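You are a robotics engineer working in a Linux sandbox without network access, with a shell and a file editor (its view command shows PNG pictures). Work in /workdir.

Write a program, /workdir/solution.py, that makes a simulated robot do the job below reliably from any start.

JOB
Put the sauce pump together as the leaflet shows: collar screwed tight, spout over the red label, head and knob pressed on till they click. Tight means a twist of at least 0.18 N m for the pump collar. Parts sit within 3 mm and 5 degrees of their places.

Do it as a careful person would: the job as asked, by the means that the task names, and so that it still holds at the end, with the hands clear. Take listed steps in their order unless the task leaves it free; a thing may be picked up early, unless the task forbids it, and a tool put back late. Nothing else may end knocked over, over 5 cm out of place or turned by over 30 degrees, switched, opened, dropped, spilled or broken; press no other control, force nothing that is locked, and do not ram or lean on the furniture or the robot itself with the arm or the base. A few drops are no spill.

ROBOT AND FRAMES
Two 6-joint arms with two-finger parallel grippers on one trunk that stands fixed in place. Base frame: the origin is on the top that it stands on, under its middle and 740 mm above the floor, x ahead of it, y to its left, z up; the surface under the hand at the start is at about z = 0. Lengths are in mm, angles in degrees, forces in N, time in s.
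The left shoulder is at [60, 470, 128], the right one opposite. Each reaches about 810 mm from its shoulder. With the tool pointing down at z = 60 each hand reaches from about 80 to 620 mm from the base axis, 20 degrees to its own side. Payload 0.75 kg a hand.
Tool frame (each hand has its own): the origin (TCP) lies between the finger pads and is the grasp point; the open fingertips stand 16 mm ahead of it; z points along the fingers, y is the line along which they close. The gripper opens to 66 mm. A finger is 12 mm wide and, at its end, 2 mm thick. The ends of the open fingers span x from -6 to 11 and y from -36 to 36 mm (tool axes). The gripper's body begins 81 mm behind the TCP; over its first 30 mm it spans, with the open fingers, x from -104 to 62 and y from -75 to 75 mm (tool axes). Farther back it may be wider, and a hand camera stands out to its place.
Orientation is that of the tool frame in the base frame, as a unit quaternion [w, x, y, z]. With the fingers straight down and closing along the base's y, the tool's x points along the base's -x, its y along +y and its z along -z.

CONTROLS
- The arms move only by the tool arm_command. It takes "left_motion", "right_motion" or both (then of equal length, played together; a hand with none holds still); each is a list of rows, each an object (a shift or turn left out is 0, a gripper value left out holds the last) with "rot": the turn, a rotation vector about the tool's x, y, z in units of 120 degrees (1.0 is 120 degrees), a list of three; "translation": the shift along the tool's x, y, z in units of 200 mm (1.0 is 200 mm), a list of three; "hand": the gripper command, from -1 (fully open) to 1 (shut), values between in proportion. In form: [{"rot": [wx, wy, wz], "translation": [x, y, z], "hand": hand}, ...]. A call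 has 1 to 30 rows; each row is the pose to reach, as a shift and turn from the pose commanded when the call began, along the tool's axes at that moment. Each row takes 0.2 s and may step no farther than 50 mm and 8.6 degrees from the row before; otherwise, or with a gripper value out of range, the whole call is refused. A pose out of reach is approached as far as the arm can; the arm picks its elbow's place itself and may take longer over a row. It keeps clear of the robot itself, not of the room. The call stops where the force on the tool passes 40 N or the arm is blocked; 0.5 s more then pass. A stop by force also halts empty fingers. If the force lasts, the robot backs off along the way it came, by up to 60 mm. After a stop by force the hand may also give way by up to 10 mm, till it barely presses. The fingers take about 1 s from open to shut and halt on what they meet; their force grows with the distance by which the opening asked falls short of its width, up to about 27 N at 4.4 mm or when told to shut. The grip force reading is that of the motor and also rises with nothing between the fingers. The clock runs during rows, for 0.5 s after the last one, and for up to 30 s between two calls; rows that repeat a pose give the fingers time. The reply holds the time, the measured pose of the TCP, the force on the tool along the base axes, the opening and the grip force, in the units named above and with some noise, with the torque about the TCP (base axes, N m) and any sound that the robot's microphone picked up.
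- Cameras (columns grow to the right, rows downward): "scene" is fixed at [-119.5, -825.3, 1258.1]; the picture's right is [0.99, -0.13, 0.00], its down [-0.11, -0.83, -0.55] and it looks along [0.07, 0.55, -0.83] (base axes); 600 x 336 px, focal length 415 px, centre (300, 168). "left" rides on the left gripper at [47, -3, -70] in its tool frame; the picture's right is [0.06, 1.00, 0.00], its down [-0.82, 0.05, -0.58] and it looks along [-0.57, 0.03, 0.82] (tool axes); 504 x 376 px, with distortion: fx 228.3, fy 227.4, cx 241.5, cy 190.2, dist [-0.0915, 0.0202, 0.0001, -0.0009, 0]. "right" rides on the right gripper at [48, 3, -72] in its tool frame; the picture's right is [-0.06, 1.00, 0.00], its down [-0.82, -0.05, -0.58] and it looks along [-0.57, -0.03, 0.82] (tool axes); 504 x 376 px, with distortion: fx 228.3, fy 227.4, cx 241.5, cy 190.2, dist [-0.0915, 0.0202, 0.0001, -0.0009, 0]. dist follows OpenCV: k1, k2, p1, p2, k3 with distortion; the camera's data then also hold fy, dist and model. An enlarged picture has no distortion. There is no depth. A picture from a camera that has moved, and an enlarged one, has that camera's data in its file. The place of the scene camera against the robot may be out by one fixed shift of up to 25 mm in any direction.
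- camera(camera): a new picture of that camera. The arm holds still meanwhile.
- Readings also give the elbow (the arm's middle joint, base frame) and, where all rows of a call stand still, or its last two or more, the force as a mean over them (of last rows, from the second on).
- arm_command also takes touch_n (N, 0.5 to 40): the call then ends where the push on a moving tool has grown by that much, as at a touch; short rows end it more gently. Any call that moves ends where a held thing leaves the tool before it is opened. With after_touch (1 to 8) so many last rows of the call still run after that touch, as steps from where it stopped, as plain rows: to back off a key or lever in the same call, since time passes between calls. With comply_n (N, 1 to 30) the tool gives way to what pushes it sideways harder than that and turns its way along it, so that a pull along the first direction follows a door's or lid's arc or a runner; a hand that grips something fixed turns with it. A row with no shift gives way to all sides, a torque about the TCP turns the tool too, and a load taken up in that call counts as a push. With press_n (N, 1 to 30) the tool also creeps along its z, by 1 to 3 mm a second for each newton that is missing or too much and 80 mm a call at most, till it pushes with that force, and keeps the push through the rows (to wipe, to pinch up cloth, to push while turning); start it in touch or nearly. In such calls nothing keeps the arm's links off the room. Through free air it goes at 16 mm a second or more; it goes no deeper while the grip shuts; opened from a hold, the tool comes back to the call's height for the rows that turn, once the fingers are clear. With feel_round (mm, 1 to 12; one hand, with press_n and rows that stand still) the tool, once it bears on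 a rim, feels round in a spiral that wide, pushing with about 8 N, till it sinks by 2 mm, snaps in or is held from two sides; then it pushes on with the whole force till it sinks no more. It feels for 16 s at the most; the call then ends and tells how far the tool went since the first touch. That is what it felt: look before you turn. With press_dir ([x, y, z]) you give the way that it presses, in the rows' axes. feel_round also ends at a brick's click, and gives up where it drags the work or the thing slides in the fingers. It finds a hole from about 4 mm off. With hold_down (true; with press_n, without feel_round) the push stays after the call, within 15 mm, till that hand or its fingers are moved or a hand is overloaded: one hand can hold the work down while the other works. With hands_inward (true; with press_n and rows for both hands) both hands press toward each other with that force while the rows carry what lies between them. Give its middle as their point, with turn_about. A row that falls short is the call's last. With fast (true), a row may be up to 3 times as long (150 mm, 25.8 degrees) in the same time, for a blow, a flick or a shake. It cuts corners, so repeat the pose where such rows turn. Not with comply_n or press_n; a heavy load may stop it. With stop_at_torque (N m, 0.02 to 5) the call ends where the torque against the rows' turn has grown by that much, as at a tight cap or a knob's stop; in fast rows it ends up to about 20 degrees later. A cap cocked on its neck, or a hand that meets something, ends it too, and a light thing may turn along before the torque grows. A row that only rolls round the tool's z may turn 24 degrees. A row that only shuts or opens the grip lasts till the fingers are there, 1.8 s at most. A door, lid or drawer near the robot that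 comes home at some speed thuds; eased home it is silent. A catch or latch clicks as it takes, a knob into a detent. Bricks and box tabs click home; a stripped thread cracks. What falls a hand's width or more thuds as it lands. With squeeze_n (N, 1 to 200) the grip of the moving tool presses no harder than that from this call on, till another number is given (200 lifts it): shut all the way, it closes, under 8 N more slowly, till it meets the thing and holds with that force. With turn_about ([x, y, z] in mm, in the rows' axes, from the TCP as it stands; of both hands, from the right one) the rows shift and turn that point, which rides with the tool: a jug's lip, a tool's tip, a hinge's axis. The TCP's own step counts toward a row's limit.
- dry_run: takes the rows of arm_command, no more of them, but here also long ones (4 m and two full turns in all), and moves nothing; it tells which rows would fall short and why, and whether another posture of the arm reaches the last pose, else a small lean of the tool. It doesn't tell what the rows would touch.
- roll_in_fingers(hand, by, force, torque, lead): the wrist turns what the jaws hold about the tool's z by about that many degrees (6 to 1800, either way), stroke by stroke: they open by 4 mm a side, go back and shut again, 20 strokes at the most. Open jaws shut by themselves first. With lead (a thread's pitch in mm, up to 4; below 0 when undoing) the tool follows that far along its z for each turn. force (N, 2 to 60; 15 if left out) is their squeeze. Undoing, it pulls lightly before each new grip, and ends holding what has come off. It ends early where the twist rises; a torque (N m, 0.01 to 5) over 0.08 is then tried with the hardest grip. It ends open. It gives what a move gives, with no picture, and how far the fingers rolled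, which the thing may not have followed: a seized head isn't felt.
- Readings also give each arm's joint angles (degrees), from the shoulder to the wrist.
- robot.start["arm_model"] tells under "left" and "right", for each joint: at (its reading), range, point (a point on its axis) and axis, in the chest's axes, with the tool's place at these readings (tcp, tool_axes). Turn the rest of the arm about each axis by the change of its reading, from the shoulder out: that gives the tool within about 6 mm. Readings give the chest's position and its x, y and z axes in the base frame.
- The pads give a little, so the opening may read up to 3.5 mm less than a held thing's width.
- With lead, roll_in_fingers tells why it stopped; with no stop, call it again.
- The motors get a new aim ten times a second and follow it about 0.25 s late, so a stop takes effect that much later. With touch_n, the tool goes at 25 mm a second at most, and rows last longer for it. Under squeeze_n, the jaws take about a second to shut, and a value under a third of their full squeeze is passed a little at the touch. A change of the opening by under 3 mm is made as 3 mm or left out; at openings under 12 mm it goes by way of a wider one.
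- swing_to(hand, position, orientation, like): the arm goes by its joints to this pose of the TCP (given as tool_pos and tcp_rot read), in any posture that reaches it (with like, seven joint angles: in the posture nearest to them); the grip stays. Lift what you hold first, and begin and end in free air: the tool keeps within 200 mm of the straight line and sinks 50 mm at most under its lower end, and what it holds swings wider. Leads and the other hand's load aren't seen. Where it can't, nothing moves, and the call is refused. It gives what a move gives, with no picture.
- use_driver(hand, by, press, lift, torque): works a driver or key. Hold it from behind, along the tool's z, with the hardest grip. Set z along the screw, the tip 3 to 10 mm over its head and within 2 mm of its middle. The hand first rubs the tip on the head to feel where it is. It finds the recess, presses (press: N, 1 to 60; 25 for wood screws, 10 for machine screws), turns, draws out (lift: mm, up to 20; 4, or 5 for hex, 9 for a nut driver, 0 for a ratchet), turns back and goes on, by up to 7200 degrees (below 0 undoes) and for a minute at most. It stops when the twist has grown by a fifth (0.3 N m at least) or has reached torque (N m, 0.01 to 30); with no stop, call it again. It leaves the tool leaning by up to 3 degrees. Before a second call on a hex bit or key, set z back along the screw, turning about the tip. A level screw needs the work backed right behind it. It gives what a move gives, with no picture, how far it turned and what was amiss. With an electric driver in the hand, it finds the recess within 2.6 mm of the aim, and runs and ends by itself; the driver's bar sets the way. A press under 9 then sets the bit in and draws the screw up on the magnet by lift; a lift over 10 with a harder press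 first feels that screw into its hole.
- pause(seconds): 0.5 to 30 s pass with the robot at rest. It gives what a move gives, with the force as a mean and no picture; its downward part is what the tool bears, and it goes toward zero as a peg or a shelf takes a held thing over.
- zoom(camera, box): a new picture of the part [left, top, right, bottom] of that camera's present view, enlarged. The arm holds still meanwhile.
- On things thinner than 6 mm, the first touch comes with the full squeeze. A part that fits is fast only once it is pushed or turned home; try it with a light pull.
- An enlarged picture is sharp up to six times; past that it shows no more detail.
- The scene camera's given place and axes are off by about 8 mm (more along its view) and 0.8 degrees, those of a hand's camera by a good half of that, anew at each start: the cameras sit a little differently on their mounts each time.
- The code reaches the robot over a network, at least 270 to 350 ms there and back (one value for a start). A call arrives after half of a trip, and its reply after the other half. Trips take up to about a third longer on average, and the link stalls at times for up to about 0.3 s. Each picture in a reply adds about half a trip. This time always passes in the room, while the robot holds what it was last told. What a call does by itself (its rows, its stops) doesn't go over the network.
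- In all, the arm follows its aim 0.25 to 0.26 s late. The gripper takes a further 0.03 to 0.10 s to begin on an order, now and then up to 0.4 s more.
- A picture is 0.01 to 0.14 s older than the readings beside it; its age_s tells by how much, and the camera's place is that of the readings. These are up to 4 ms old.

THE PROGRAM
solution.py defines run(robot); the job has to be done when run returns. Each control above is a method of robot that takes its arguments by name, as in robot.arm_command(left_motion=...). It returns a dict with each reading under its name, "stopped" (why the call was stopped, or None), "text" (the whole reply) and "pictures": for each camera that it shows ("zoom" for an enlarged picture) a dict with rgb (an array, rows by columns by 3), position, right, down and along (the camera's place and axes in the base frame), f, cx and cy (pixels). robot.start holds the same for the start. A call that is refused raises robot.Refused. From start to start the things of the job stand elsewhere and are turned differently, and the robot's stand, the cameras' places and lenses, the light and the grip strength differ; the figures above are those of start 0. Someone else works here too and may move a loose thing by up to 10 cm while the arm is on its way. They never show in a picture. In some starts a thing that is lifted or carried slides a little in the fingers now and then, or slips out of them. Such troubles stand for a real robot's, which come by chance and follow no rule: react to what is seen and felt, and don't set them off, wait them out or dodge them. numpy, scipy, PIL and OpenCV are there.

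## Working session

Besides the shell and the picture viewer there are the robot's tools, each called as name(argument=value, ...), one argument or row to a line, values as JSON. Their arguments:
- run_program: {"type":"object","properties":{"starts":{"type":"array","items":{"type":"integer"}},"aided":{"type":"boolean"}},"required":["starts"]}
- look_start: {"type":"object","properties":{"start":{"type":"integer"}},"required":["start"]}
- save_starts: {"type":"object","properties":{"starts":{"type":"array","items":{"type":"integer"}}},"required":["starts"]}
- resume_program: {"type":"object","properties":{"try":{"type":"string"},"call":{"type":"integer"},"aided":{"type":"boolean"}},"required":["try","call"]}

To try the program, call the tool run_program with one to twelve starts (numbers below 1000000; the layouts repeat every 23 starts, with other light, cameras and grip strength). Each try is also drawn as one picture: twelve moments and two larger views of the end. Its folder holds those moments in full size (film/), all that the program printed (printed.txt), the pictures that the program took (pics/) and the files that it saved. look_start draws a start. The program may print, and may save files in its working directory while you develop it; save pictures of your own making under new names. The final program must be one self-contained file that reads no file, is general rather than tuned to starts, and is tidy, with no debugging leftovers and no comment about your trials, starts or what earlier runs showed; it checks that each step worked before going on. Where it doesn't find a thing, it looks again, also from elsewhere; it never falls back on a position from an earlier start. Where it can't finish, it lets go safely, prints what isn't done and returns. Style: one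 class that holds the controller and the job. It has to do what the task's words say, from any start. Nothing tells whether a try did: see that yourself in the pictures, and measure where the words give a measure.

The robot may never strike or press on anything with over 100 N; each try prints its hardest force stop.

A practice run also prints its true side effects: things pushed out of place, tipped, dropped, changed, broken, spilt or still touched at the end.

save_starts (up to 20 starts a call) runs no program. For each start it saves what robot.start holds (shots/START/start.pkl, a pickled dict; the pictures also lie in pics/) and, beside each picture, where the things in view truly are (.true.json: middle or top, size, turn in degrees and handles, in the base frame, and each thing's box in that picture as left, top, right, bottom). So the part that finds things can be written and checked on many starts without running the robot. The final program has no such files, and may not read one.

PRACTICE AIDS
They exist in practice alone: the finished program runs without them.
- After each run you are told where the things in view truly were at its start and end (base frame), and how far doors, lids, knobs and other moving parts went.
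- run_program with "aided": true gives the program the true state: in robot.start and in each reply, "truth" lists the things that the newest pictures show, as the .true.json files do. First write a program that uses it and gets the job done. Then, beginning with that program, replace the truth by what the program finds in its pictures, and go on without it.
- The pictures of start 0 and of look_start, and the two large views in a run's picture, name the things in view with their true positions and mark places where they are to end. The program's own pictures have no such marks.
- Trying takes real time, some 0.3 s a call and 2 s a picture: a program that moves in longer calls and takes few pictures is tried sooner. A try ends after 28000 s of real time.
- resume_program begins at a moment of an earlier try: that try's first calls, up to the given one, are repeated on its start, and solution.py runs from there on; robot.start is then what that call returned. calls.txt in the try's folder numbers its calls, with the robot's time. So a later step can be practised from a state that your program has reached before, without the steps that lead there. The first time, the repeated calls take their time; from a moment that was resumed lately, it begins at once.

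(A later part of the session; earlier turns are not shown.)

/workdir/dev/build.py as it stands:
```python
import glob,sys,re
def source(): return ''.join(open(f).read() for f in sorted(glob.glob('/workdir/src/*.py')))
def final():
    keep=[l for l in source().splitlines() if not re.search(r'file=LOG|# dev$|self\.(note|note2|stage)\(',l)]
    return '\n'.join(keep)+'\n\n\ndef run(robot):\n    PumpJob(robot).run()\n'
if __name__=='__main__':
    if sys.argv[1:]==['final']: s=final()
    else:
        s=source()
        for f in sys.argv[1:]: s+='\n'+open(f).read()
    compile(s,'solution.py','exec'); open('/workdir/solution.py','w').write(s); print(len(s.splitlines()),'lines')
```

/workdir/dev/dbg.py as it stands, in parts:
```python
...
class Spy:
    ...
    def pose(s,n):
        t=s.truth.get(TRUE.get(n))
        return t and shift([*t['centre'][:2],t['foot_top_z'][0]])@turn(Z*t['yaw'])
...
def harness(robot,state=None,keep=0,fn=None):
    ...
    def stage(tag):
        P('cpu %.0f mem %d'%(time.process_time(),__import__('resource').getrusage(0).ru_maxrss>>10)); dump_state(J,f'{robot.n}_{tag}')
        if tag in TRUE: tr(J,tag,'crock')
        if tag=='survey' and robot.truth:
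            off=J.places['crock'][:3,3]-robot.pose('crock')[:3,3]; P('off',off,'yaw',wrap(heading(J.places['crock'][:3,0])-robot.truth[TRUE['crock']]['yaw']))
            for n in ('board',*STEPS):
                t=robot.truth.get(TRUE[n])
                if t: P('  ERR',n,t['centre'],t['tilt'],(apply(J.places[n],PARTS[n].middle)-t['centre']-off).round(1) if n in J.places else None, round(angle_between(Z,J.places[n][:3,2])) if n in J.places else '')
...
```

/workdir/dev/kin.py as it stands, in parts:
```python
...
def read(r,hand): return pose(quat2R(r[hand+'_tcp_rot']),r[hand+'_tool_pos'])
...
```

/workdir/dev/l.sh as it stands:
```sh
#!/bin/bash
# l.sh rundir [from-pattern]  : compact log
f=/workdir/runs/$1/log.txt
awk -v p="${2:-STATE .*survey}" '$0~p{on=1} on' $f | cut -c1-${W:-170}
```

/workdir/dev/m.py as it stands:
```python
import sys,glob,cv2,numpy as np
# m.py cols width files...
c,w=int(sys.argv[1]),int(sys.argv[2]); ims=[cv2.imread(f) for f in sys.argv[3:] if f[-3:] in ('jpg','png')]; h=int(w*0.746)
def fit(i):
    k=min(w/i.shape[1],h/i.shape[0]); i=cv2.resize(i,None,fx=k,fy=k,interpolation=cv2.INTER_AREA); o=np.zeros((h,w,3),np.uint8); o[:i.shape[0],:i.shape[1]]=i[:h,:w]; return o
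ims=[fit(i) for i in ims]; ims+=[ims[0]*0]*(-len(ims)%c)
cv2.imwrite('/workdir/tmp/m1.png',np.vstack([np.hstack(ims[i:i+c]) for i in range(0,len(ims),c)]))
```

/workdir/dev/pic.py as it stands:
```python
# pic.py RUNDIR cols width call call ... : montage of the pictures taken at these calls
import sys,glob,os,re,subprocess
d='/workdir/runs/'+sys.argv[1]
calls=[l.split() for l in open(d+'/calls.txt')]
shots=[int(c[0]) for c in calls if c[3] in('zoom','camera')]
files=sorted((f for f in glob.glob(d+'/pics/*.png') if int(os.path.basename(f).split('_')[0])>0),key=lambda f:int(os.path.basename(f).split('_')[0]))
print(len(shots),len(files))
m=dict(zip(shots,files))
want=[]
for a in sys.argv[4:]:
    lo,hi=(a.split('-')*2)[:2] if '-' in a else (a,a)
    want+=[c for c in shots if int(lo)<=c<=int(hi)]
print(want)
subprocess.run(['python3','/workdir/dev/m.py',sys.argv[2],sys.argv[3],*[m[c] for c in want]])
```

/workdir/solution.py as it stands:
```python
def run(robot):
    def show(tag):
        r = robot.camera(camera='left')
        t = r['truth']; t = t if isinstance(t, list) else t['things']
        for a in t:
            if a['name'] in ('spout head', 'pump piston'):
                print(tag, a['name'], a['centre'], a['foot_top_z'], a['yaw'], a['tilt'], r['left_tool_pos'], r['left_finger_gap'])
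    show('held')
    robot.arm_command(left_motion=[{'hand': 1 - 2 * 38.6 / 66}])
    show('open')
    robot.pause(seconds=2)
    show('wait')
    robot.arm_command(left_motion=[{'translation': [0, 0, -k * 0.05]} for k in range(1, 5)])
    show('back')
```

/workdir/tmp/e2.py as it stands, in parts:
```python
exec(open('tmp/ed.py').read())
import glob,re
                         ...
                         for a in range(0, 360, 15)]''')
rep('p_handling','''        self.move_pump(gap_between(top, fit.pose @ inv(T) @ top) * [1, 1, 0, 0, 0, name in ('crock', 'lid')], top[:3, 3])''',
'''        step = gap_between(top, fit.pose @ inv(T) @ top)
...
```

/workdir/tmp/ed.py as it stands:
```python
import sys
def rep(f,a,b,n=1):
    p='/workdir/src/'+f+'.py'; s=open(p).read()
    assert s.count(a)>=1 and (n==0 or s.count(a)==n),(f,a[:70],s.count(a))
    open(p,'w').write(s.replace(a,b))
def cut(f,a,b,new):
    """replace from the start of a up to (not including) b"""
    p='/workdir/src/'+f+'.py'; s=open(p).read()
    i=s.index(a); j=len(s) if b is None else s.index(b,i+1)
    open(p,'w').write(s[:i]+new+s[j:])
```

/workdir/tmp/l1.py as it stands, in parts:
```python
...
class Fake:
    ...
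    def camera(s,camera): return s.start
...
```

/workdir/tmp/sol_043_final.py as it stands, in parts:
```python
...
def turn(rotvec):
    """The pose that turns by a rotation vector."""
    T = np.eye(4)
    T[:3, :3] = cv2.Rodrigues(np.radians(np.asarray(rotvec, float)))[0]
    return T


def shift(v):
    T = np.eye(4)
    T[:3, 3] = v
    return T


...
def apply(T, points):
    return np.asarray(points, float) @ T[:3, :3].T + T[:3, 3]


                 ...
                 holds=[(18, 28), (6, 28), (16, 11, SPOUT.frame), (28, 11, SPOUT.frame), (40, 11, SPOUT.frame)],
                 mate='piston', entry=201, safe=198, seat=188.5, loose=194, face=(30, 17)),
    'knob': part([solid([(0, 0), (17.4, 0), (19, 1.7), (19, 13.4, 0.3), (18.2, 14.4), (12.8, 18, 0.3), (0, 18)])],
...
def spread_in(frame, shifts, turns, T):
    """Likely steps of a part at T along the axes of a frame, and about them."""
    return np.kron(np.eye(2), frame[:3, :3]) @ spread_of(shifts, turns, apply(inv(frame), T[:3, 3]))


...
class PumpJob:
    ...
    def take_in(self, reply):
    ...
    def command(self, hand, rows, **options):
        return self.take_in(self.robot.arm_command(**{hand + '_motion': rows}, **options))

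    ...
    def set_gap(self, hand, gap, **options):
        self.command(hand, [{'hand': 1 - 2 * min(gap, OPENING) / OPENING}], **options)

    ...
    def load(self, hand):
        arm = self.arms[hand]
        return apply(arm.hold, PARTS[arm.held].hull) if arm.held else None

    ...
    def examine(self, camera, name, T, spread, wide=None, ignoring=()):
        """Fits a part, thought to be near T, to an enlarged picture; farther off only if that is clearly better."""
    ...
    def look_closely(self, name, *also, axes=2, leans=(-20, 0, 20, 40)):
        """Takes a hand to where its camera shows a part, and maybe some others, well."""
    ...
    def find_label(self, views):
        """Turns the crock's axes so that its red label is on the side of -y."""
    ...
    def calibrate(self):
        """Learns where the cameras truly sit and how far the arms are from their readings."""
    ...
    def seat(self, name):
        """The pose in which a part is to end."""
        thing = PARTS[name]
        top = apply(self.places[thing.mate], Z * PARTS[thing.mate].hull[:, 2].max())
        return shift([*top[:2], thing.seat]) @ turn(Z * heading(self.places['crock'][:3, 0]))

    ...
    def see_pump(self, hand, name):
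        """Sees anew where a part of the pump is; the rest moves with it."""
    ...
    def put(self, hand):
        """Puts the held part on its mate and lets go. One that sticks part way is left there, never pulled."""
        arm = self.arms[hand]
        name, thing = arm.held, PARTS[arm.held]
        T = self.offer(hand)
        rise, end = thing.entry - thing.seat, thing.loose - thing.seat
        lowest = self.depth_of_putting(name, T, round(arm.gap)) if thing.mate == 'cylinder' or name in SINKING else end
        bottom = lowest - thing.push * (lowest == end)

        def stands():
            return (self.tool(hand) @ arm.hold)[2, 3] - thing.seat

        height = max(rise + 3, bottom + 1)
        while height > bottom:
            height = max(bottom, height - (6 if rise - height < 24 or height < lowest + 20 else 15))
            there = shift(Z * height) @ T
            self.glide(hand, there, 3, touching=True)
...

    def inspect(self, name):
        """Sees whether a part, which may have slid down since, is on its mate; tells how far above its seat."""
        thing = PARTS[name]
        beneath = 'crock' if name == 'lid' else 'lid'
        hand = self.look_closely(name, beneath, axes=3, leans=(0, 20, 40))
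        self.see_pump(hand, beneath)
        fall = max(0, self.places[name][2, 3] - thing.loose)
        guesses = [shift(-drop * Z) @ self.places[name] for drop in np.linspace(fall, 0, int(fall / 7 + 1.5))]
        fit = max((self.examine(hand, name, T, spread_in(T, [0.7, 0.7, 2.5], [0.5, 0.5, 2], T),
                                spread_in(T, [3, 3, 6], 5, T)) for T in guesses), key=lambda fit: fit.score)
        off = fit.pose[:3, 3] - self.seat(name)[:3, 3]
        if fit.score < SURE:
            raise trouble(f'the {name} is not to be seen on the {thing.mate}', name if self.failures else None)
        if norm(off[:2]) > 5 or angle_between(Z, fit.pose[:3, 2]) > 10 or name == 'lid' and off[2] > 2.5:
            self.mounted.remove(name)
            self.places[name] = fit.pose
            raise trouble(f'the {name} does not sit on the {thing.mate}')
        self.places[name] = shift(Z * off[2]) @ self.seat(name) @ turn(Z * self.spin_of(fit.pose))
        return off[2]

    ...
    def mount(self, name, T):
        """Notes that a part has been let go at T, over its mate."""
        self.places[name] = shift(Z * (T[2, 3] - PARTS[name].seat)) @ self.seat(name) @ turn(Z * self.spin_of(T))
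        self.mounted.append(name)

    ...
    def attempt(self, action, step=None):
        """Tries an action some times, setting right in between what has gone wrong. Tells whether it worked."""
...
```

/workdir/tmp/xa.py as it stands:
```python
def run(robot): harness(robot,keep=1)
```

resume_program(
  try="043_start233",
  call=618,
  aided=true,
)

```text
start 233: the program crashed; ended at 1296 s after 1 calls; force stops 0; side effects: sauce pump head is still touched; picture: runs/044_start233/film.png
truly, at the start (base frame, mm): sauce crock middle [88.0, -110.0, 60.0], turned 50.0 degrees; crock lid middle [-206.0, -235.0, 23.0], turned 43.0 degrees; pump cylinder middle [320.0, -52.0, 64.0], turned -15.0 degrees; valve ball middle [212.0, 25.0, 23.0], turned 45.0 degrees; pump piston middle [189.0, 347.0, 43.0], turned -176.0 degrees; portion ring middle [235.0, 63.0, 15.0], turned -108.0 degrees; pump collar middle [-78.0, -319.0, 21.0], turned 109.0 degrees; spout head middle [266.0, 127.0, 28.0], turned 45.0 degrees; pump knob middle [-64.0, -146.0, 9.0], turned 10.0 degrees; blue peg board middle [205.0, 120.0, 27.0], turned 45.0 degrees; glass cloth middle [326.0, 383.0, 24.0], its own corners [[303.0, 286.0, 13.0], [243.0, 407.0, 1.0], [336.0, 401.0, 58.0], [478.0, 349.0, 2.0]], 25% lying open
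truly, at the end (base frame, mm): sauce crock middle [87.0, -109.0, 60.0], turned 50.0 degrees; crock lid middle [88.0, -109.0, 127.0], turned 50.0 degrees; pump piston middle [87.0, -109.0, 158.0], turned -78.0 degrees; portion ring middle [88.0, -109.0, 163.0], turned -27.0 degrees; pump collar middle [88.0, -109.0, 142.0], turned 177.0 degrees; spout head middle [111.0, -128.0, 216.0], turned 50.0 degrees; pump knob middle [-64.0, -146.0, 9.0], turned 10.0 degrees; glass cloth middle [326.0, 383.0, 24.0], its own corners [[303.0, 286.0, 13.0], [243.0, 407.0, 1.0], [336.0, 401.0, 58.0], [478.0, 349.0, 2.0]], 25% lying open; blue peg board middle [205.0, 120.0, 27.0], turned 45.0 degrees; blue lid board middle [-177.0, -266.0, 8.0], turned 43.0 degrees; sauce pump leaflet middle [-303.0, 9.0, 133.0], turned 41.0 degrees
Traceback (most recent call last):
  File "solution.py", line 8, in run
    show('held')
    ~~~~^^^^^^^^
  File "solution.py", line 7, in show
    print(tag, a['name'], a['centre'], a['foot_top_z'], a['yaw'], a['tilt'], r['left_tool_pos'], r['left_finger_gap'])
                                                                             ~^^^^^^^^^^^^^^^^^
KeyError: 'left_tool_pos'
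```

```bash
cd /workdir; sed -i "s/, r\['left_tool_pos'\], r\['left_finger_gap'\]//" solution.py; cat solution.py | sed -n 7p
```

```text
                print(tag, a['name'], a['centre'], a['foot_top_z'], a['yaw'], a['tilt'])
```

resume_program(
  try="043_start233",
  call=618,
  aided=true,
)

```text
start 233: the program ran to its end; ended at 1304 s after 7 calls; force stops 0; side effects: sauce pump head is still touched; picture: runs/045_start233/film.png
truly, at the start (base frame, mm): sauce crock middle [88.0, -110.0, 60.0], turned 50.0 degrees; crock lid middle [-206.0, -235.0, 23.0], turned 43.0 degrees; pump cylinder middle [320.0, -52.0, 64.0], turned -15.0 degrees; valve ball middle [212.0, 25.0, 23.0], turned 45.0 degrees; pump piston middle [189.0, 347.0, 43.0], turned -176.0 degrees; portion ring middle [235.0, 63.0, 15.0], turned -108.0 degrees; pump collar middle [-78.0, -319.0, 21.0], turned 109.0 degrees; spout head middle [266.0, 127.0, 28.0], turned 45.0 degrees; pump knob middle [-64.0, -146.0, 9.0], turned 10.0 degrees; blue peg board middle [205.0, 120.0, 27.0], turned 45.0 degrees; glass cloth middle [326.0, 383.0, 24.0], its own corners [[303.0, 286.0, 13.0], [243.0, 407.0, 1.0], [336.0, 401.0, 58.0], [478.0, 349.0, 2.0]], 25% lying open
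truly, at the end (base frame, mm): sauce crock middle [87.0, -109.0, 60.0], turned 50.0 degrees; crock lid middle [88.0, -109.0, 127.0], turned 50.0 degrees; pump piston middle [87.0, -109.0, 158.0], turned -78.0 degrees; portion ring middle [88.0, -109.0, 163.0], turned -27.0 degrees; pump collar middle [88.0, -109.0, 142.0], turned 177.0 degrees; spout head middle [111.0, -128.0, 217.0], turned 50.0 degrees; pump knob middle [-64.0, -146.0, 9.0], turned 10.0 degrees; blue peg board middle [205.0, 120.0, 27.0], turned 45.0 degrees; glass cloth middle [326.0, 383.0, 24.0], its own corners [[303.0, 286.0, 13.0], [243.0, 407.0, 1.0], [336.0, 401.0, 58.0], [478.0, 349.0, 2.0]], 25% lying open; blue lid board middle [-177.0, -266.0, 8.0], turned 43.0 degrees; sauce pump leaflet middle [-303.0, 9.0, 133.0], turned 41.0 degrees
held pump piston [87.0, -109.0, 158.0] [115.0, 201.0] -78.0 1
held spout head [111.0, -128.0, 216.0] [195.0, 238.0] 50.0 3
open pump piston [87.0, -109.0, 158.0] [115.0, 202.0] -78.0 2
open spout head [111.0, -128.0, 217.0] [195.0, 238.0] 50.0 3
wait pump piston [87.0, -109.0, 158.0] [115.0, 202.0] -78.0 2
wait spout head [111.0, -128.0, 217.0] [195.0, 238.0] 50.0 3
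back pump piston [87.0, -109.0, 158.0] [115.0, 202.0] -78.0 2
back spout head [111.0, -128.0, 217.0] [195.0, 238.0] 50.0 3
```

```bash
cd /workdir; ls runs/045_start233/pics; cat runs/045_start233/calls.txt | tail -8; python3 dev/m.py 3 500 $(ls runs/045_start233/pics/*.png | tail -6); for f in $(ls runs/045_start233/pics/*left.json); do cut -c1-120 $f; echo; done
```

```text
676_left.json
676_left.png
678_left.json
678_left.png
680_left.json
680_left.png
682_left.json
682_left.png
618 1295.7 s arm_command
619 1296.0 s camera
620 1297.8 s arm_command
621 1298.1 s camera
622 1301.1 s pause
623 1301.4 s camera
624 1303.2 s arm_command
625 1303.6 s camera
{"position": [256.6, 466.1, 394.8], "right": [-0.0574, 0.9984, 0.0034], "down": [0.829, 0.0457, 0.5574], "along": [0.556

{"position": [256.6, 466.1, 394.9], "right": [-0.0576, 0.9983, 0.0043], "down": [0.8292, 0.0455, 0.5571], "along": [0.55

{"position": [256.6, 466.1, 394.9], "right": [-0.0576, 0.9983, 0.0044], "down": [0.8292, 0.0454, 0.5571], "along": [0.55

{"position": [256.3, 465.9, 434.1], "right": [-0.0576, 0.9983, 0.0049], "down": [0.8323, 0.0452, 0.5525], "along": [0.55
```

View /workdir/tmp/m1.png

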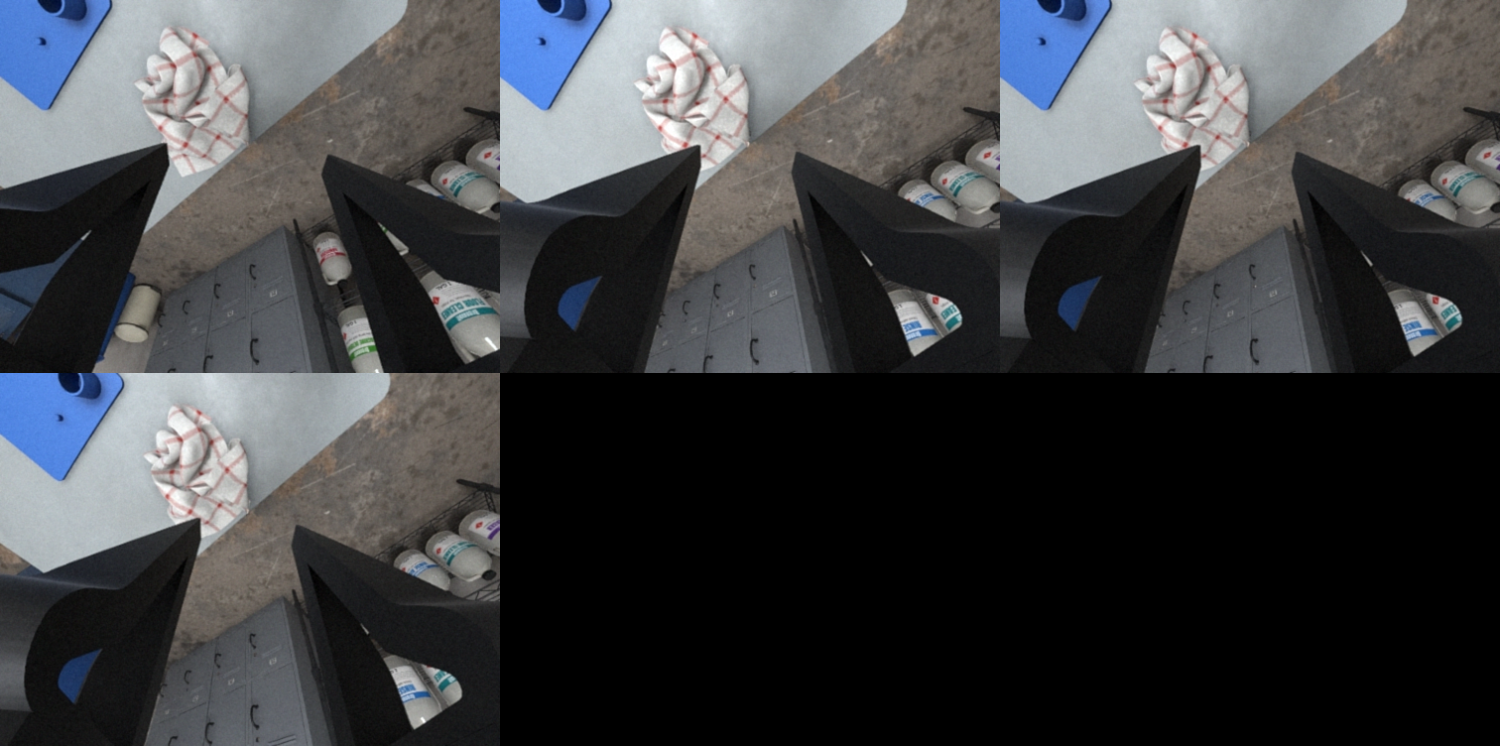

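```bash
cd /workdir; sed -i "s/left/right/g" solution.py
```

```text
(no output)
```

resume_program(
  try="043_start233",
  call=618,
  aided=true,
)

```text
start 233: the program ran to its end; ended at 1304 s after 7 calls; force stops 0; side effects: none; picture: runs/046_start233/film.png
truly, at the start (base frame, mm): sauce crock middle [88.0, -110.0, 60.0], turned 50.0 degrees; crock lid middle [-206.0, -235.0, 23.0], turned 43.0 degrees; pump cylinder middle [320.0, -52.0, 64.0], turned -15.0 degrees; valve ball middle [212.0, 25.0, 23.0], turned 45.0 degrees; pump piston middle [189.0, 347.0, 43.0], turned -176.0 degrees; portion ring middle [235.0, 63.0, 15.0], turned -108.0 degrees; pump collar middle [-78.0, -319.0, 21.0], turned 109.0 degrees; spout head middle [266.0, 127.0, 28.0], turned 45.0 degrees; pump knob middle [-64.0, -146.0, 9.0], turned 10.0 degrees; blue peg board middle [205.0, 120.0, 27.0], turned 45.0 degrees; glass cloth middle [326.0, 383.0, 24.0], its own corners [[303.0, 286.0, 13.0], [243.0, 407.0, 1.0], [336.0, 401.0, 58.0], [478.0, 349.0, 2.0]], 25% lying open
truly, at the end (base frame, mm): sauce crock middle [87.0, -109.0, 60.0], turned 50.0 degrees; crock lid middle [88.0, -109.0, 127.0], turned 50.0 degrees; pump piston middle [88.0, -109.0, 158.0], turned -80.0 degrees; portion ring middle [88.0, -110.0, 162.0], turned -29.0 degrees; pump collar middle [88.0, -109.0, 142.0], turned 177.0 degrees; spout head middle [112.0, -136.0, 196.0], turned 42.0 degrees; pump knob middle [-64.0, -146.0, 9.0], turned 10.0 degrees; glass cloth middle [326.0, 383.0, 24.0], its own corners [[303.0, 286.0, 13.0], [243.0, 407.0, 1.0], [336.0, 401.0, 58.0], [478.0, 349.0, 2.0]], 25% lying open; blue peg board middle [205.0, 120.0,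 27.0], turned 45.0 degrees; blue lid board middle [-177.0, -266.0, 8.0], turned 43.0 degrees; sauce pump leaflet middle [-303.0, 9.0, 133.0], turned 41.0 degrees
held pump piston [87.0, -109.0, 158.0] [115.0, 201.0] -78.0 1
held spout head [111.0, -128.0, 216.0] [195.0, 238.0] 50.0 3
open pump piston [88.0, -110.0, 158.0] [115.0, 201.0] -78.0 1
open spout head [115.0, -135.0, 194.0] [150.0, 237.0] 48.0 40
wait pump piston [88.0, -110.0, 158.0] [115.0, 201.0] -78.0 1
wait spout head [115.0, -135.0, 194.0] [150.0, 237.0] 48.0 40
back pump piston [88.0, -109.0, 158.0] [115.0, 201.0] -80.0 0
back spout head [112.0, -136.0, 196.0] [152.0, 239.0] 42.0 37
```

```bash
cd /workdir; cat > solution.py <<'E'
import numpy as np
from scipy.spatial.transform import Rotation
def run(robot):
    def show(tag, m=None):
        r = robot.camera(camera='right')
        t = r['truth']; t = t if isinstance(t, list) else t['things']
        print(tag, [(a['centre'], a['foot_top_z'], a['tilt']) for a in t if a['name'] in ('spout head', 'pump piston')], m and (m['right_tool_pos'], m['right_ft_force'], 'snap' in m['text']))
    m = robot.pause(seconds=0.5)
    down = Rotation.from_quat(np.roll(m['right_tcp_rot'], -1)).inv().apply([0, 0, -1])
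    def go(d): return robot.arm_command(right_motion=[{'translation': (down * d / 200).tolist()}] * 3)
    show('held', m)
    for k in range(4): show(f'push {3 * k + 3}', go(3))
    go(-6); show('relax', go(-6))
    robot.arm_command(right_motion=[{'hand': 1 - 2 * 38.6 / 66}])
    show('open')
E
```

```text
(no output)
```

resume_program(
  try="043_start233",
  call=618,
  aided=true,
)

```text
start 233: the program ran to its end; ended at 1311 s after 15 calls; force stops 0; side effects: none; picture: runs/047_start233/film.png
truly, at the start (base frame, mm): sauce crock middle [88.0, -110.0, 60.0], turned 50.0 degrees; crock lid middle [-206.0, -235.0, 23.0], turned 43.0 degrees; pump cylinder middle [320.0, -52.0, 64.0], turned -15.0 degrees; valve ball middle [212.0, 25.0, 23.0], turned 45.0 degrees; pump piston middle [189.0, 347.0, 43.0], turned -176.0 degrees; portion ring middle [235.0, 63.0, 15.0], turned -108.0 degrees; pump collar middle [-78.0, -319.0, 21.0], turned 109.0 degrees; spout head middle [266.0, 127.0, 28.0], turned 45.0 degrees; pump knob middle [-64.0, -146.0, 9.0], turned 10.0 degrees; blue peg board middle [205.0, 120.0, 27.0], turned 45.0 degrees; glass cloth middle [326.0, 383.0, 24.0], its own corners [[303.0, 286.0, 13.0], [243.0, 407.0, 1.0], [336.0, 401.0, 58.0], [478.0, 349.0, 2.0]], 25% lying open
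truly, at the end (base frame, mm): sauce crock middle [87.0, -109.0, 60.0], turned 50.0 degrees; crock lid middle [88.0, -109.0, 127.0], turned 50.0 degrees; pump piston middle [87.0, -110.0, 158.0], turned -77.0 degrees; portion ring middle [87.0, -110.0, 162.0], turned -26.0 degrees; pump collar middle [88.0, -109.0, 142.0], turned 177.0 degrees; spout head middle [111.0, -130.0, 213.0], turned 50.0 degrees; pump knob middle [-64.0, -146.0, 9.0], turned 10.0 degrees; glass cloth middle [326.0, 383.0, 24.0], its own corners [[303.0, 286.0, 13.0], [243.0, 407.0, 1.0], [336.0, 401.0, 58.0], [478.0, 349.0, 2.0]], 25% lying open; blue peg board middle [205.0, 120.0, 27.0], turned 45.0 degrees; blue lid board middle [-177.0, -266.0, 8.0], turned 43.0 degrees; sauce pump leaflet middle [-303.0, 9.0, 133.0], turned 41.0 degrees
held [([87.0, -109.0, 158.0], [115.0, 202.0], 2), ([111.0, -128.0, 217.0], [195.0, 238.0], 3)] ([92.8, -114.5, 217.3], [0.8, -1.7, -1.1], False)
push 3 [([88.0, -108.0, 158.0], [115.0, 202.0], 2), ([111.0, -127.0, 217.0], [195.0, 239.0], 3)] ([92.9, -113.9, 217.8], [0.4, 2.4, 2.8], False)
push 6 [([88.0, -108.0, 158.0], [115.0, 202.0], 3), ([111.0, -127.0, 216.0], [194.0, 238.0], 3)] ([93.1, -113.0, 216.7], [0.7, 0.3, 5.5], False)
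push 9 [([88.0, -108.0, 158.0], [115.0, 202.0], 3), ([111.0, -127.0, 214.0], [192.0, 237.0], 4)] ([92.8, -112.6, 215.4], [0.8, 0.2, 7.2], False)
push 12 [([88.0, -108.0, 158.0], [115.0, 202.0], 3), ([111.0, -127.0, 214.0], [191.0, 236.0], 4)] ([92.5, -113.0, 214.9], [1.4, -1.8, 9.4], False)
relax [([87.0, -109.0, 159.0], [116.0, 202.0], 1), ([110.0, -130.0, 215.0], [194.0, 237.0], 3)] ([92.1, -115.9, 216.1], [0.1, -2.4, -3.5], False)
open [([87.0, -110.0, 158.0], [115.0, 201.0], 0), ([111.0, -130.0, 213.0], [191.0, 236.0], 4)] None
```

save_starts(
  starts=[233],
)

```text
shots/233: start.pkl, pics/000_scene.true.json, pics/000_right.true.json, pics/000_left.true.json
```

```bash
cd /workdir; cat > tmp/e3.py <<'E'
exec(open('tmp/ed.py').read())
cut('q_job','    def inspect(self, name):','        off = fit.pose[:3, 3] - self.seat(name)[:3, 3]','''    def inspect(self, name):
        """Sees whether a part, which may have slid or tipped since, is on its mate; tells how far above its seat."""
        def best_of(guesses):
            return max((self.examine(hand, name, T, spread_in(T, [0.7, 0.7, 2.5], [0.5, 0.5, 2], T),
                                     spread_in(T, [3, 3, 6], 5, T)) for T in guesses), key=lambda fit: fit.score)

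        thing = PARTS[name]
        beneath = 'crock' if name == 'lid' else 'lid'
        hand = self.look_closely(name, beneath, axes=3, leans=(0, 20, 40))
        self.see_pump(hand, beneath)
        left_at = self.places[name]
        fall = max(0, left_at[2, 3] - thing.loose)
        fit = best_of(shift(-drop * Z) @ left_at for drop in np.linspace(fall, 0, int(fall / 7 + 1.5)))
        if fit.score < SURE and name in CLICKING:
            fit = best_of(left_at @ turn(apply(turn(Z * way), tilt * X))
                          for tilt in (18, 36) for way in range(0, 360, 45))
''')
rep('p_handling','''        bottom = lowest - thing.push * (lowest == end)
''','''        lever = norm(apply(inv(arm.hold), PAD)[:2])
        bottom = lowest - thing.push * (lowest == end) / (1 + lever / 25)
''')
rep('c_parts',"seat=188.5, loose=194, face","seat=188.5, loose=194, push=11, face")
E
python3 tmp/e3.py
cat > tmp/xr.py <<'E'
def tipped(J):
    J.set_gap('right',38.6)
    J.command('right',[{'translation':[0,0,-k*0.05]} for k in range(1,16)])
    views=J.calibrate(); J.find_label(views)
    J.step='ring'
    for n in STEPS[:7]: J.places[n]=J.seat(n); J.mounted.append(n)
    J.mount('head',shift(6*Z)@J.seat('head'))
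    J.stage('setup')
    for name in ('head',):
        if not J.attempt(J.fit_in,name): break
    J.attempt(J.clear_away)
def run(robot):
    class R:
        start=pickle.load(open('/workdir/shots/233/start.pkl','rb')); Refused=robot.Refused
        def __getattr__(s,k): return getattr(robot,k)
    def go(J):
        J.take_in(J.robot.pause(seconds=0.5)); tipped(J)
    harness(R(),keep=1,fn=go)
E
python3 dev/build.py dev/dbg.py tmp/xr.py
```

```text
2284 lines
```

resume_program(
  try="043_start233",
  call=618,
  aided=true,
)

```text
start 233: the program ran to its end; ended at 1677 s after 196 calls; force stops 0; side effects: none; picture: runs/049_start233/film.png
truly, at the start (base frame, mm): sauce crock middle [88.0, -110.0, 60.0], turned 50.0 degrees; crock lid middle [-206.0, -235.0, 23.0], turned 43.0 degrees; pump cylinder middle [320.0, -52.0, 64.0], turned -15.0 degrees; valve ball middle [212.0, 25.0, 23.0], turned 45.0 degrees; pump piston middle [189.0, 347.0, 43.0], turned -176.0 degrees; portion ring middle [235.0, 63.0, 15.0], turned -108.0 degrees; pump collar middle [-78.0, -319.0, 21.0], turned 109.0 degrees; spout head middle [266.0, 127.0, 28.0], turned 45.0 degrees; pump knob middle [-64.0, -146.0, 9.0], turned 10.0 degrees; blue peg board middle [205.0, 120.0, 27.0], turned 45.0 degrees; glass cloth middle [326.0, 383.0, 24.0], its own corners [[303.0, 286.0, 13.0], [243.0, 407.0, 1.0], [336.0, 401.0, 58.0], [478.0, 349.0, 2.0]], 25% lying open
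truly, at the end (base frame, mm): sauce crock middle [88.0, -109.0, 60.0], turned 50.0 degrees; crock lid middle [88.0, -109.0, 127.0], turned 50.0 degrees; portion ring middle [88.0, -110.0, 162.0], turned -28.0 degrees; pump collar middle [88.0, -109.0, 142.0], turned 177.0 degrees; spout head middle [110.0, -129.0, 210.0], turned 50.0 degrees; pump knob middle [-64.0, -146.0, 9.0], turned 10.0 degrees; glass cloth middle [326.0, 383.0, 24.0], its own corners [[303.0, 286.0, 13.0], [243.0, 407.0, 1.0], [336.0, 401.0, 58.0], [478.0, 349.0, 2.0]], 25% lying open
```

```bash
cd /workdir; W=150 dev/l.sh 049_start233 'STATE.*setup' | grep -v steer | head -90
```

```text
STATE 97_setup call 97
  fit 102 lid right 0.77/0.77 182 moved [-3.  -5.4 -0.3 -0.1  0.1 -0.8] tilt 0.1 vs truth [-4.5 -0.1 -0.8] 0
  fit 103 head right 0.26/0.26 248 moved [10.2  3.9 -3.6 -4.   4.9  2.7] tilt 6.4 vs truth [ 4.5 12.1 15. ] 38
  fit 104 head right 0.41/0.41 248 moved [ -0.3  -4.2 -11.6   9.6  10.4  -4.2] tilt 32.1 vs truth [-2.5  1.1 -3. ] 38
  fit 105 head right 0.36/0.36 233 moved [ -2.2  -5.1 -17.2   8.2  10.8  -5.2] tilt 29.7 vs truth [-2.9  3.6 -5.7] 38
  fit 106 head right 0.24/0.24 246 moved [ 5.5 -1.4 -2.  -1.7 -3.7 -0.6] tilt 17.4 vs truth [ 3.7 11.5 16.2] 38
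  fit 107 head right 0.24/0.24 277 moved [ 9.4 -3.7 -8.2  1.8  7.2 -3.9] tilt 17.2 vs truth [ 3.1 11.6 16.7] 38
  fit 108 head right 0.11/0.11 282 moved [ 7.1 -3.9 -5.1  1.1  8.6 -1.5] tilt 11.7 vs truth [-4.4  9.2 22.6] 38
  fit 109 head right 0.10/0.10 276 moved [ 7.2  1.8 -4.7  0.7  3.2  6.4] tilt 15.0 vs truth [-5.6  9.4 20.2] 38
  fit 110 head right 0.13/0.13 268 moved [ 2.1 -1.5 -1.3 -0.7  3.3 -3.7] tilt 15.4 vs truth [-7.4  2.  16.9] 38
  fit 111 head right 0.24/0.24 258 moved [ -1.5   0.5 -10.2   2.    8.7  -7.6] tilt 21.9 vs truth [-6.8  3.7  1.3] 38
  fit 112 head right 0.67/0.67 260 moved [-1.4 -3.5  0.4  6.4 -3.5 -6.9] tilt 38.3 vs truth [-2.7  1.1 -2.4] 38
  fit 113 head right 0.35/0.35 212 moved [-4.8 -5.1 -9.   3.8  0.1 -1.4] tilt 36.0 vs truth [-3.2  3.8 -6.4] 38
  fit 114 head right 0.23/0.23 241 moved [ 1.1 -3.4 -1.3  0.9 -1.1  2.3] tilt 34.6 vs truth [ 2.8 13.8 14.1] 38
  fit 115 head right 0.07/0.07 297 moved [ 0.2 -0.2 -0.3  0.  -0.  -0.1] tilt 36.0 vs truth [-6.9 23.7 27.9] 38
  fit 116 head right 0.06/0.06 298 moved [ 2.1 -0.7 -2.5 -0.6  0.4  0.9] tilt 36.0 vs truth [-17.   18.7  31. ] 38
  fit 117 head right 0.11/0.11 272 moved [ 0.3 -2.1 -3.7  2.7  0.2 -3.6] tilt 36.0 vs truth [-21.    4.7  24.5] 38
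  fit 118 head right 0.15/0.15 273 moved [ 0.7  1.3  2.2 -1.3 -1.4  2.6] tilt 35.9 vs truth [-12.4   0.7  17.6] 38
  fit 119 head right 0.48/0.48 285 moved [ 2.3  3.2 -9.  -1.1 16.2 -2.9] tilt 39.0 vs truth [-2.6  4.  -6.4] 38
inspect head [ 1.4 -0.6  7.5] 38.3
TROUBLE the head does not sit on the piston 
cpu 53 mem 306
STATE 119_trouble call 119
grip head right (105, 28, 0) 31 0.54 
  fit 131 head right 0.71/0.71 176 moved [-2.9 -0.7  0.4  0.2 -0.1 -0.1] tilt 38.4 vs truth [-5.7  0.4 -2. ] 38
  fit 133 head right 0.73/0.73 178 moved [ 0.2 -0.2  0.2  0.1 -0.1 -0.2] tilt 38.5 vs truth [-5.4  0.3 -1.7] 38
at grip [ 0.63 -0.01  0.06  0.07 -0.23  0.05]
gap 9.4 11 33.4
  fit 138 head right 0.71/0.71 173 moved [-0.  -0.   0.5  0.5  0.3 -0.3] tilt 39.1 vs truth [-5.7 -0.1 -1.5] 38
  fit 142 head right 0.60/0.60 172 moved [ 0.1  0.   0.1  0.1 -0.1  0.1] tilt 0.4 vs truth [-5.  -0.1 -1. ] 1
  fit 143 piston right 0.72/0.72 62 moved [-2.  -0.7 -0.9 -0.2  0.   0. ] tilt 0.2 vs truth [-5.4 -0.8 -0.9] 0
  fit 146 head right 0.62/0.62 172 moved [-0.1  0.1  0.1  0.1 -0.1 -0.1] tilt 0.5 vs truth [-5.6 -0.7 -1.5] 1
  fit 150 head right 0.65/0.65 172 moved [ 0.1 -0.1  0.1 -0.3 -0.1  0.1] tilt 0.4 vs truth [-5.3 -0.2 -0.7] 1
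  st h10 154 lag [ 0.2  0.4  0.5  0.2  0.  -0.2] F [0.5, 1.1, 0.1] M [-0.02, 0.03, -0.02] gap 9.4  []
  st h4 155 lag [-0.1  0.6  1.9  0.2 -0.1 -0. ] F [0.3, -0.7, 0.1] M [0.11, 0.04, -0.03] gap 9.4  []
  st h1 156 lag [ 0.7  0.7  1.9  0.3  0.3 -0.3] F [-0.2, 4.3, 3.4] M [-0.05, 0.16, 0.04] gap 9.4  []
  fit 157 head right 0.58/0.58 177 moved [ 0.  -0.   1.4  1.   5.2  0.3] tilt 5.6 vs truth [-4.9 -0.5 -1.2] 5
  fit 166 lid right 0.90/0.90 145 moved [ 1.8 -0.1  0.3  0.   0.   0.1] tilt 0.0 vs truth [-4.6 -0.7 -0.2] 0
  fit 167 head right 0.73/0.73 287 moved [ 2.2 -1.1 -2.1  2.6  6.  -0.5] tilt 6.5 vs truth [-2.6 -0.4 -1.4] 6
inspect head [ 0.5 -0.1  6.9] 6.5
  fit 171 head right 0.47/0.47 231 moved [ 0.4 -0.7 -0.1 -0.   0.1  0. ] tilt 0.1 vs truth [-4.5 -0.2  1.9] 6
  st press 4 176 lag [-0.7  0.4  4.1  0.9  0.1 -0.1] F [-0.9, -3.5, 2.4] M [0.14, 0.16, 0.04] gap 17.3  []
  st press 1 177 lag [-1.   0.2  5.4  0.5  0.3  0.1] F [-1.5, -2.6, 3.3] M [0.12, 0.04, -0.06] gap 17.3  []
  st press -2 178 lag [-1.2  1.2  7.9  0.7  0.2  0.2] F [-0.6, -1.7, 8.7] M [0.09, 0.26, -0.05] gap 17.3  []
  st press -5 179 lag [-1.3  1.1 10.5  0.7  0.1  0.3] F [-0.6, -0.8, 10.9] M [0.17, 0.25, 0.09] gap 17.3  []
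  st press -8 180 lag [-1.5  0.7 13.1  0.7  0.1  0.2] F [-1.9, -1.2, 13.1] M [0.13, 0.22, 0.01] gap 17.3  []
  st press -11 181 lag [-1.   0.4 13.   0.5 -0.1  0.4] F [-2.6, -0.9, 11.8] M [0.19, 0.15, -0.01] gap 17.3  ['heard: snap']
  fit 187 lid right 0.94/0.94 144 moved [-1.9  1.4  0.1  0.1  0.1 -0. ] tilt 0.1 vs truth [-6.   0.  -0.4] 0
  fit 188 head right 0.80/0.80 239 moved [-0.1 -0.9 -1.2  0.3 -0.1  0.4] tilt 0.3 vs truth [-4.4 -0.7 -1.1] 1
inspect head [-0.2 -0.9  0.8] 0.3
  fit 193 lid right 0.92/0.92 115 moved [ 0.6 -0.7  0.1  0.  -0.   0. ] tilt 0.0 vs truth [-5.5 -0.6 -0.4] 0
  fit 194 head right 0.76/0.76 276 moved [ 0.2 -0.9 -0.3  0.3  0.  -0.1] tilt 0.3 vs truth [-3.4 -1.2 -2.1] 1
spout off 0.03840265163483991
cpu 95 mem 306
STATE 194_head call 194
  TRUE head ([110.0, -129.0, 210.0], [190.0, 229.0], 50.0, 1)
  TRUE crock ([88.0, -109.0, 60.0], [0.0, 120.0], 50.0, 0)
cpu 95 mem 306
STATE 196_clear_away call 196
END
```

```bash
cd /workdir; python3 dev/build.py dev/dbg.py tmp/xa.py; cp solution.py tmp/sol_050.py
```

```text
2267 lines
```

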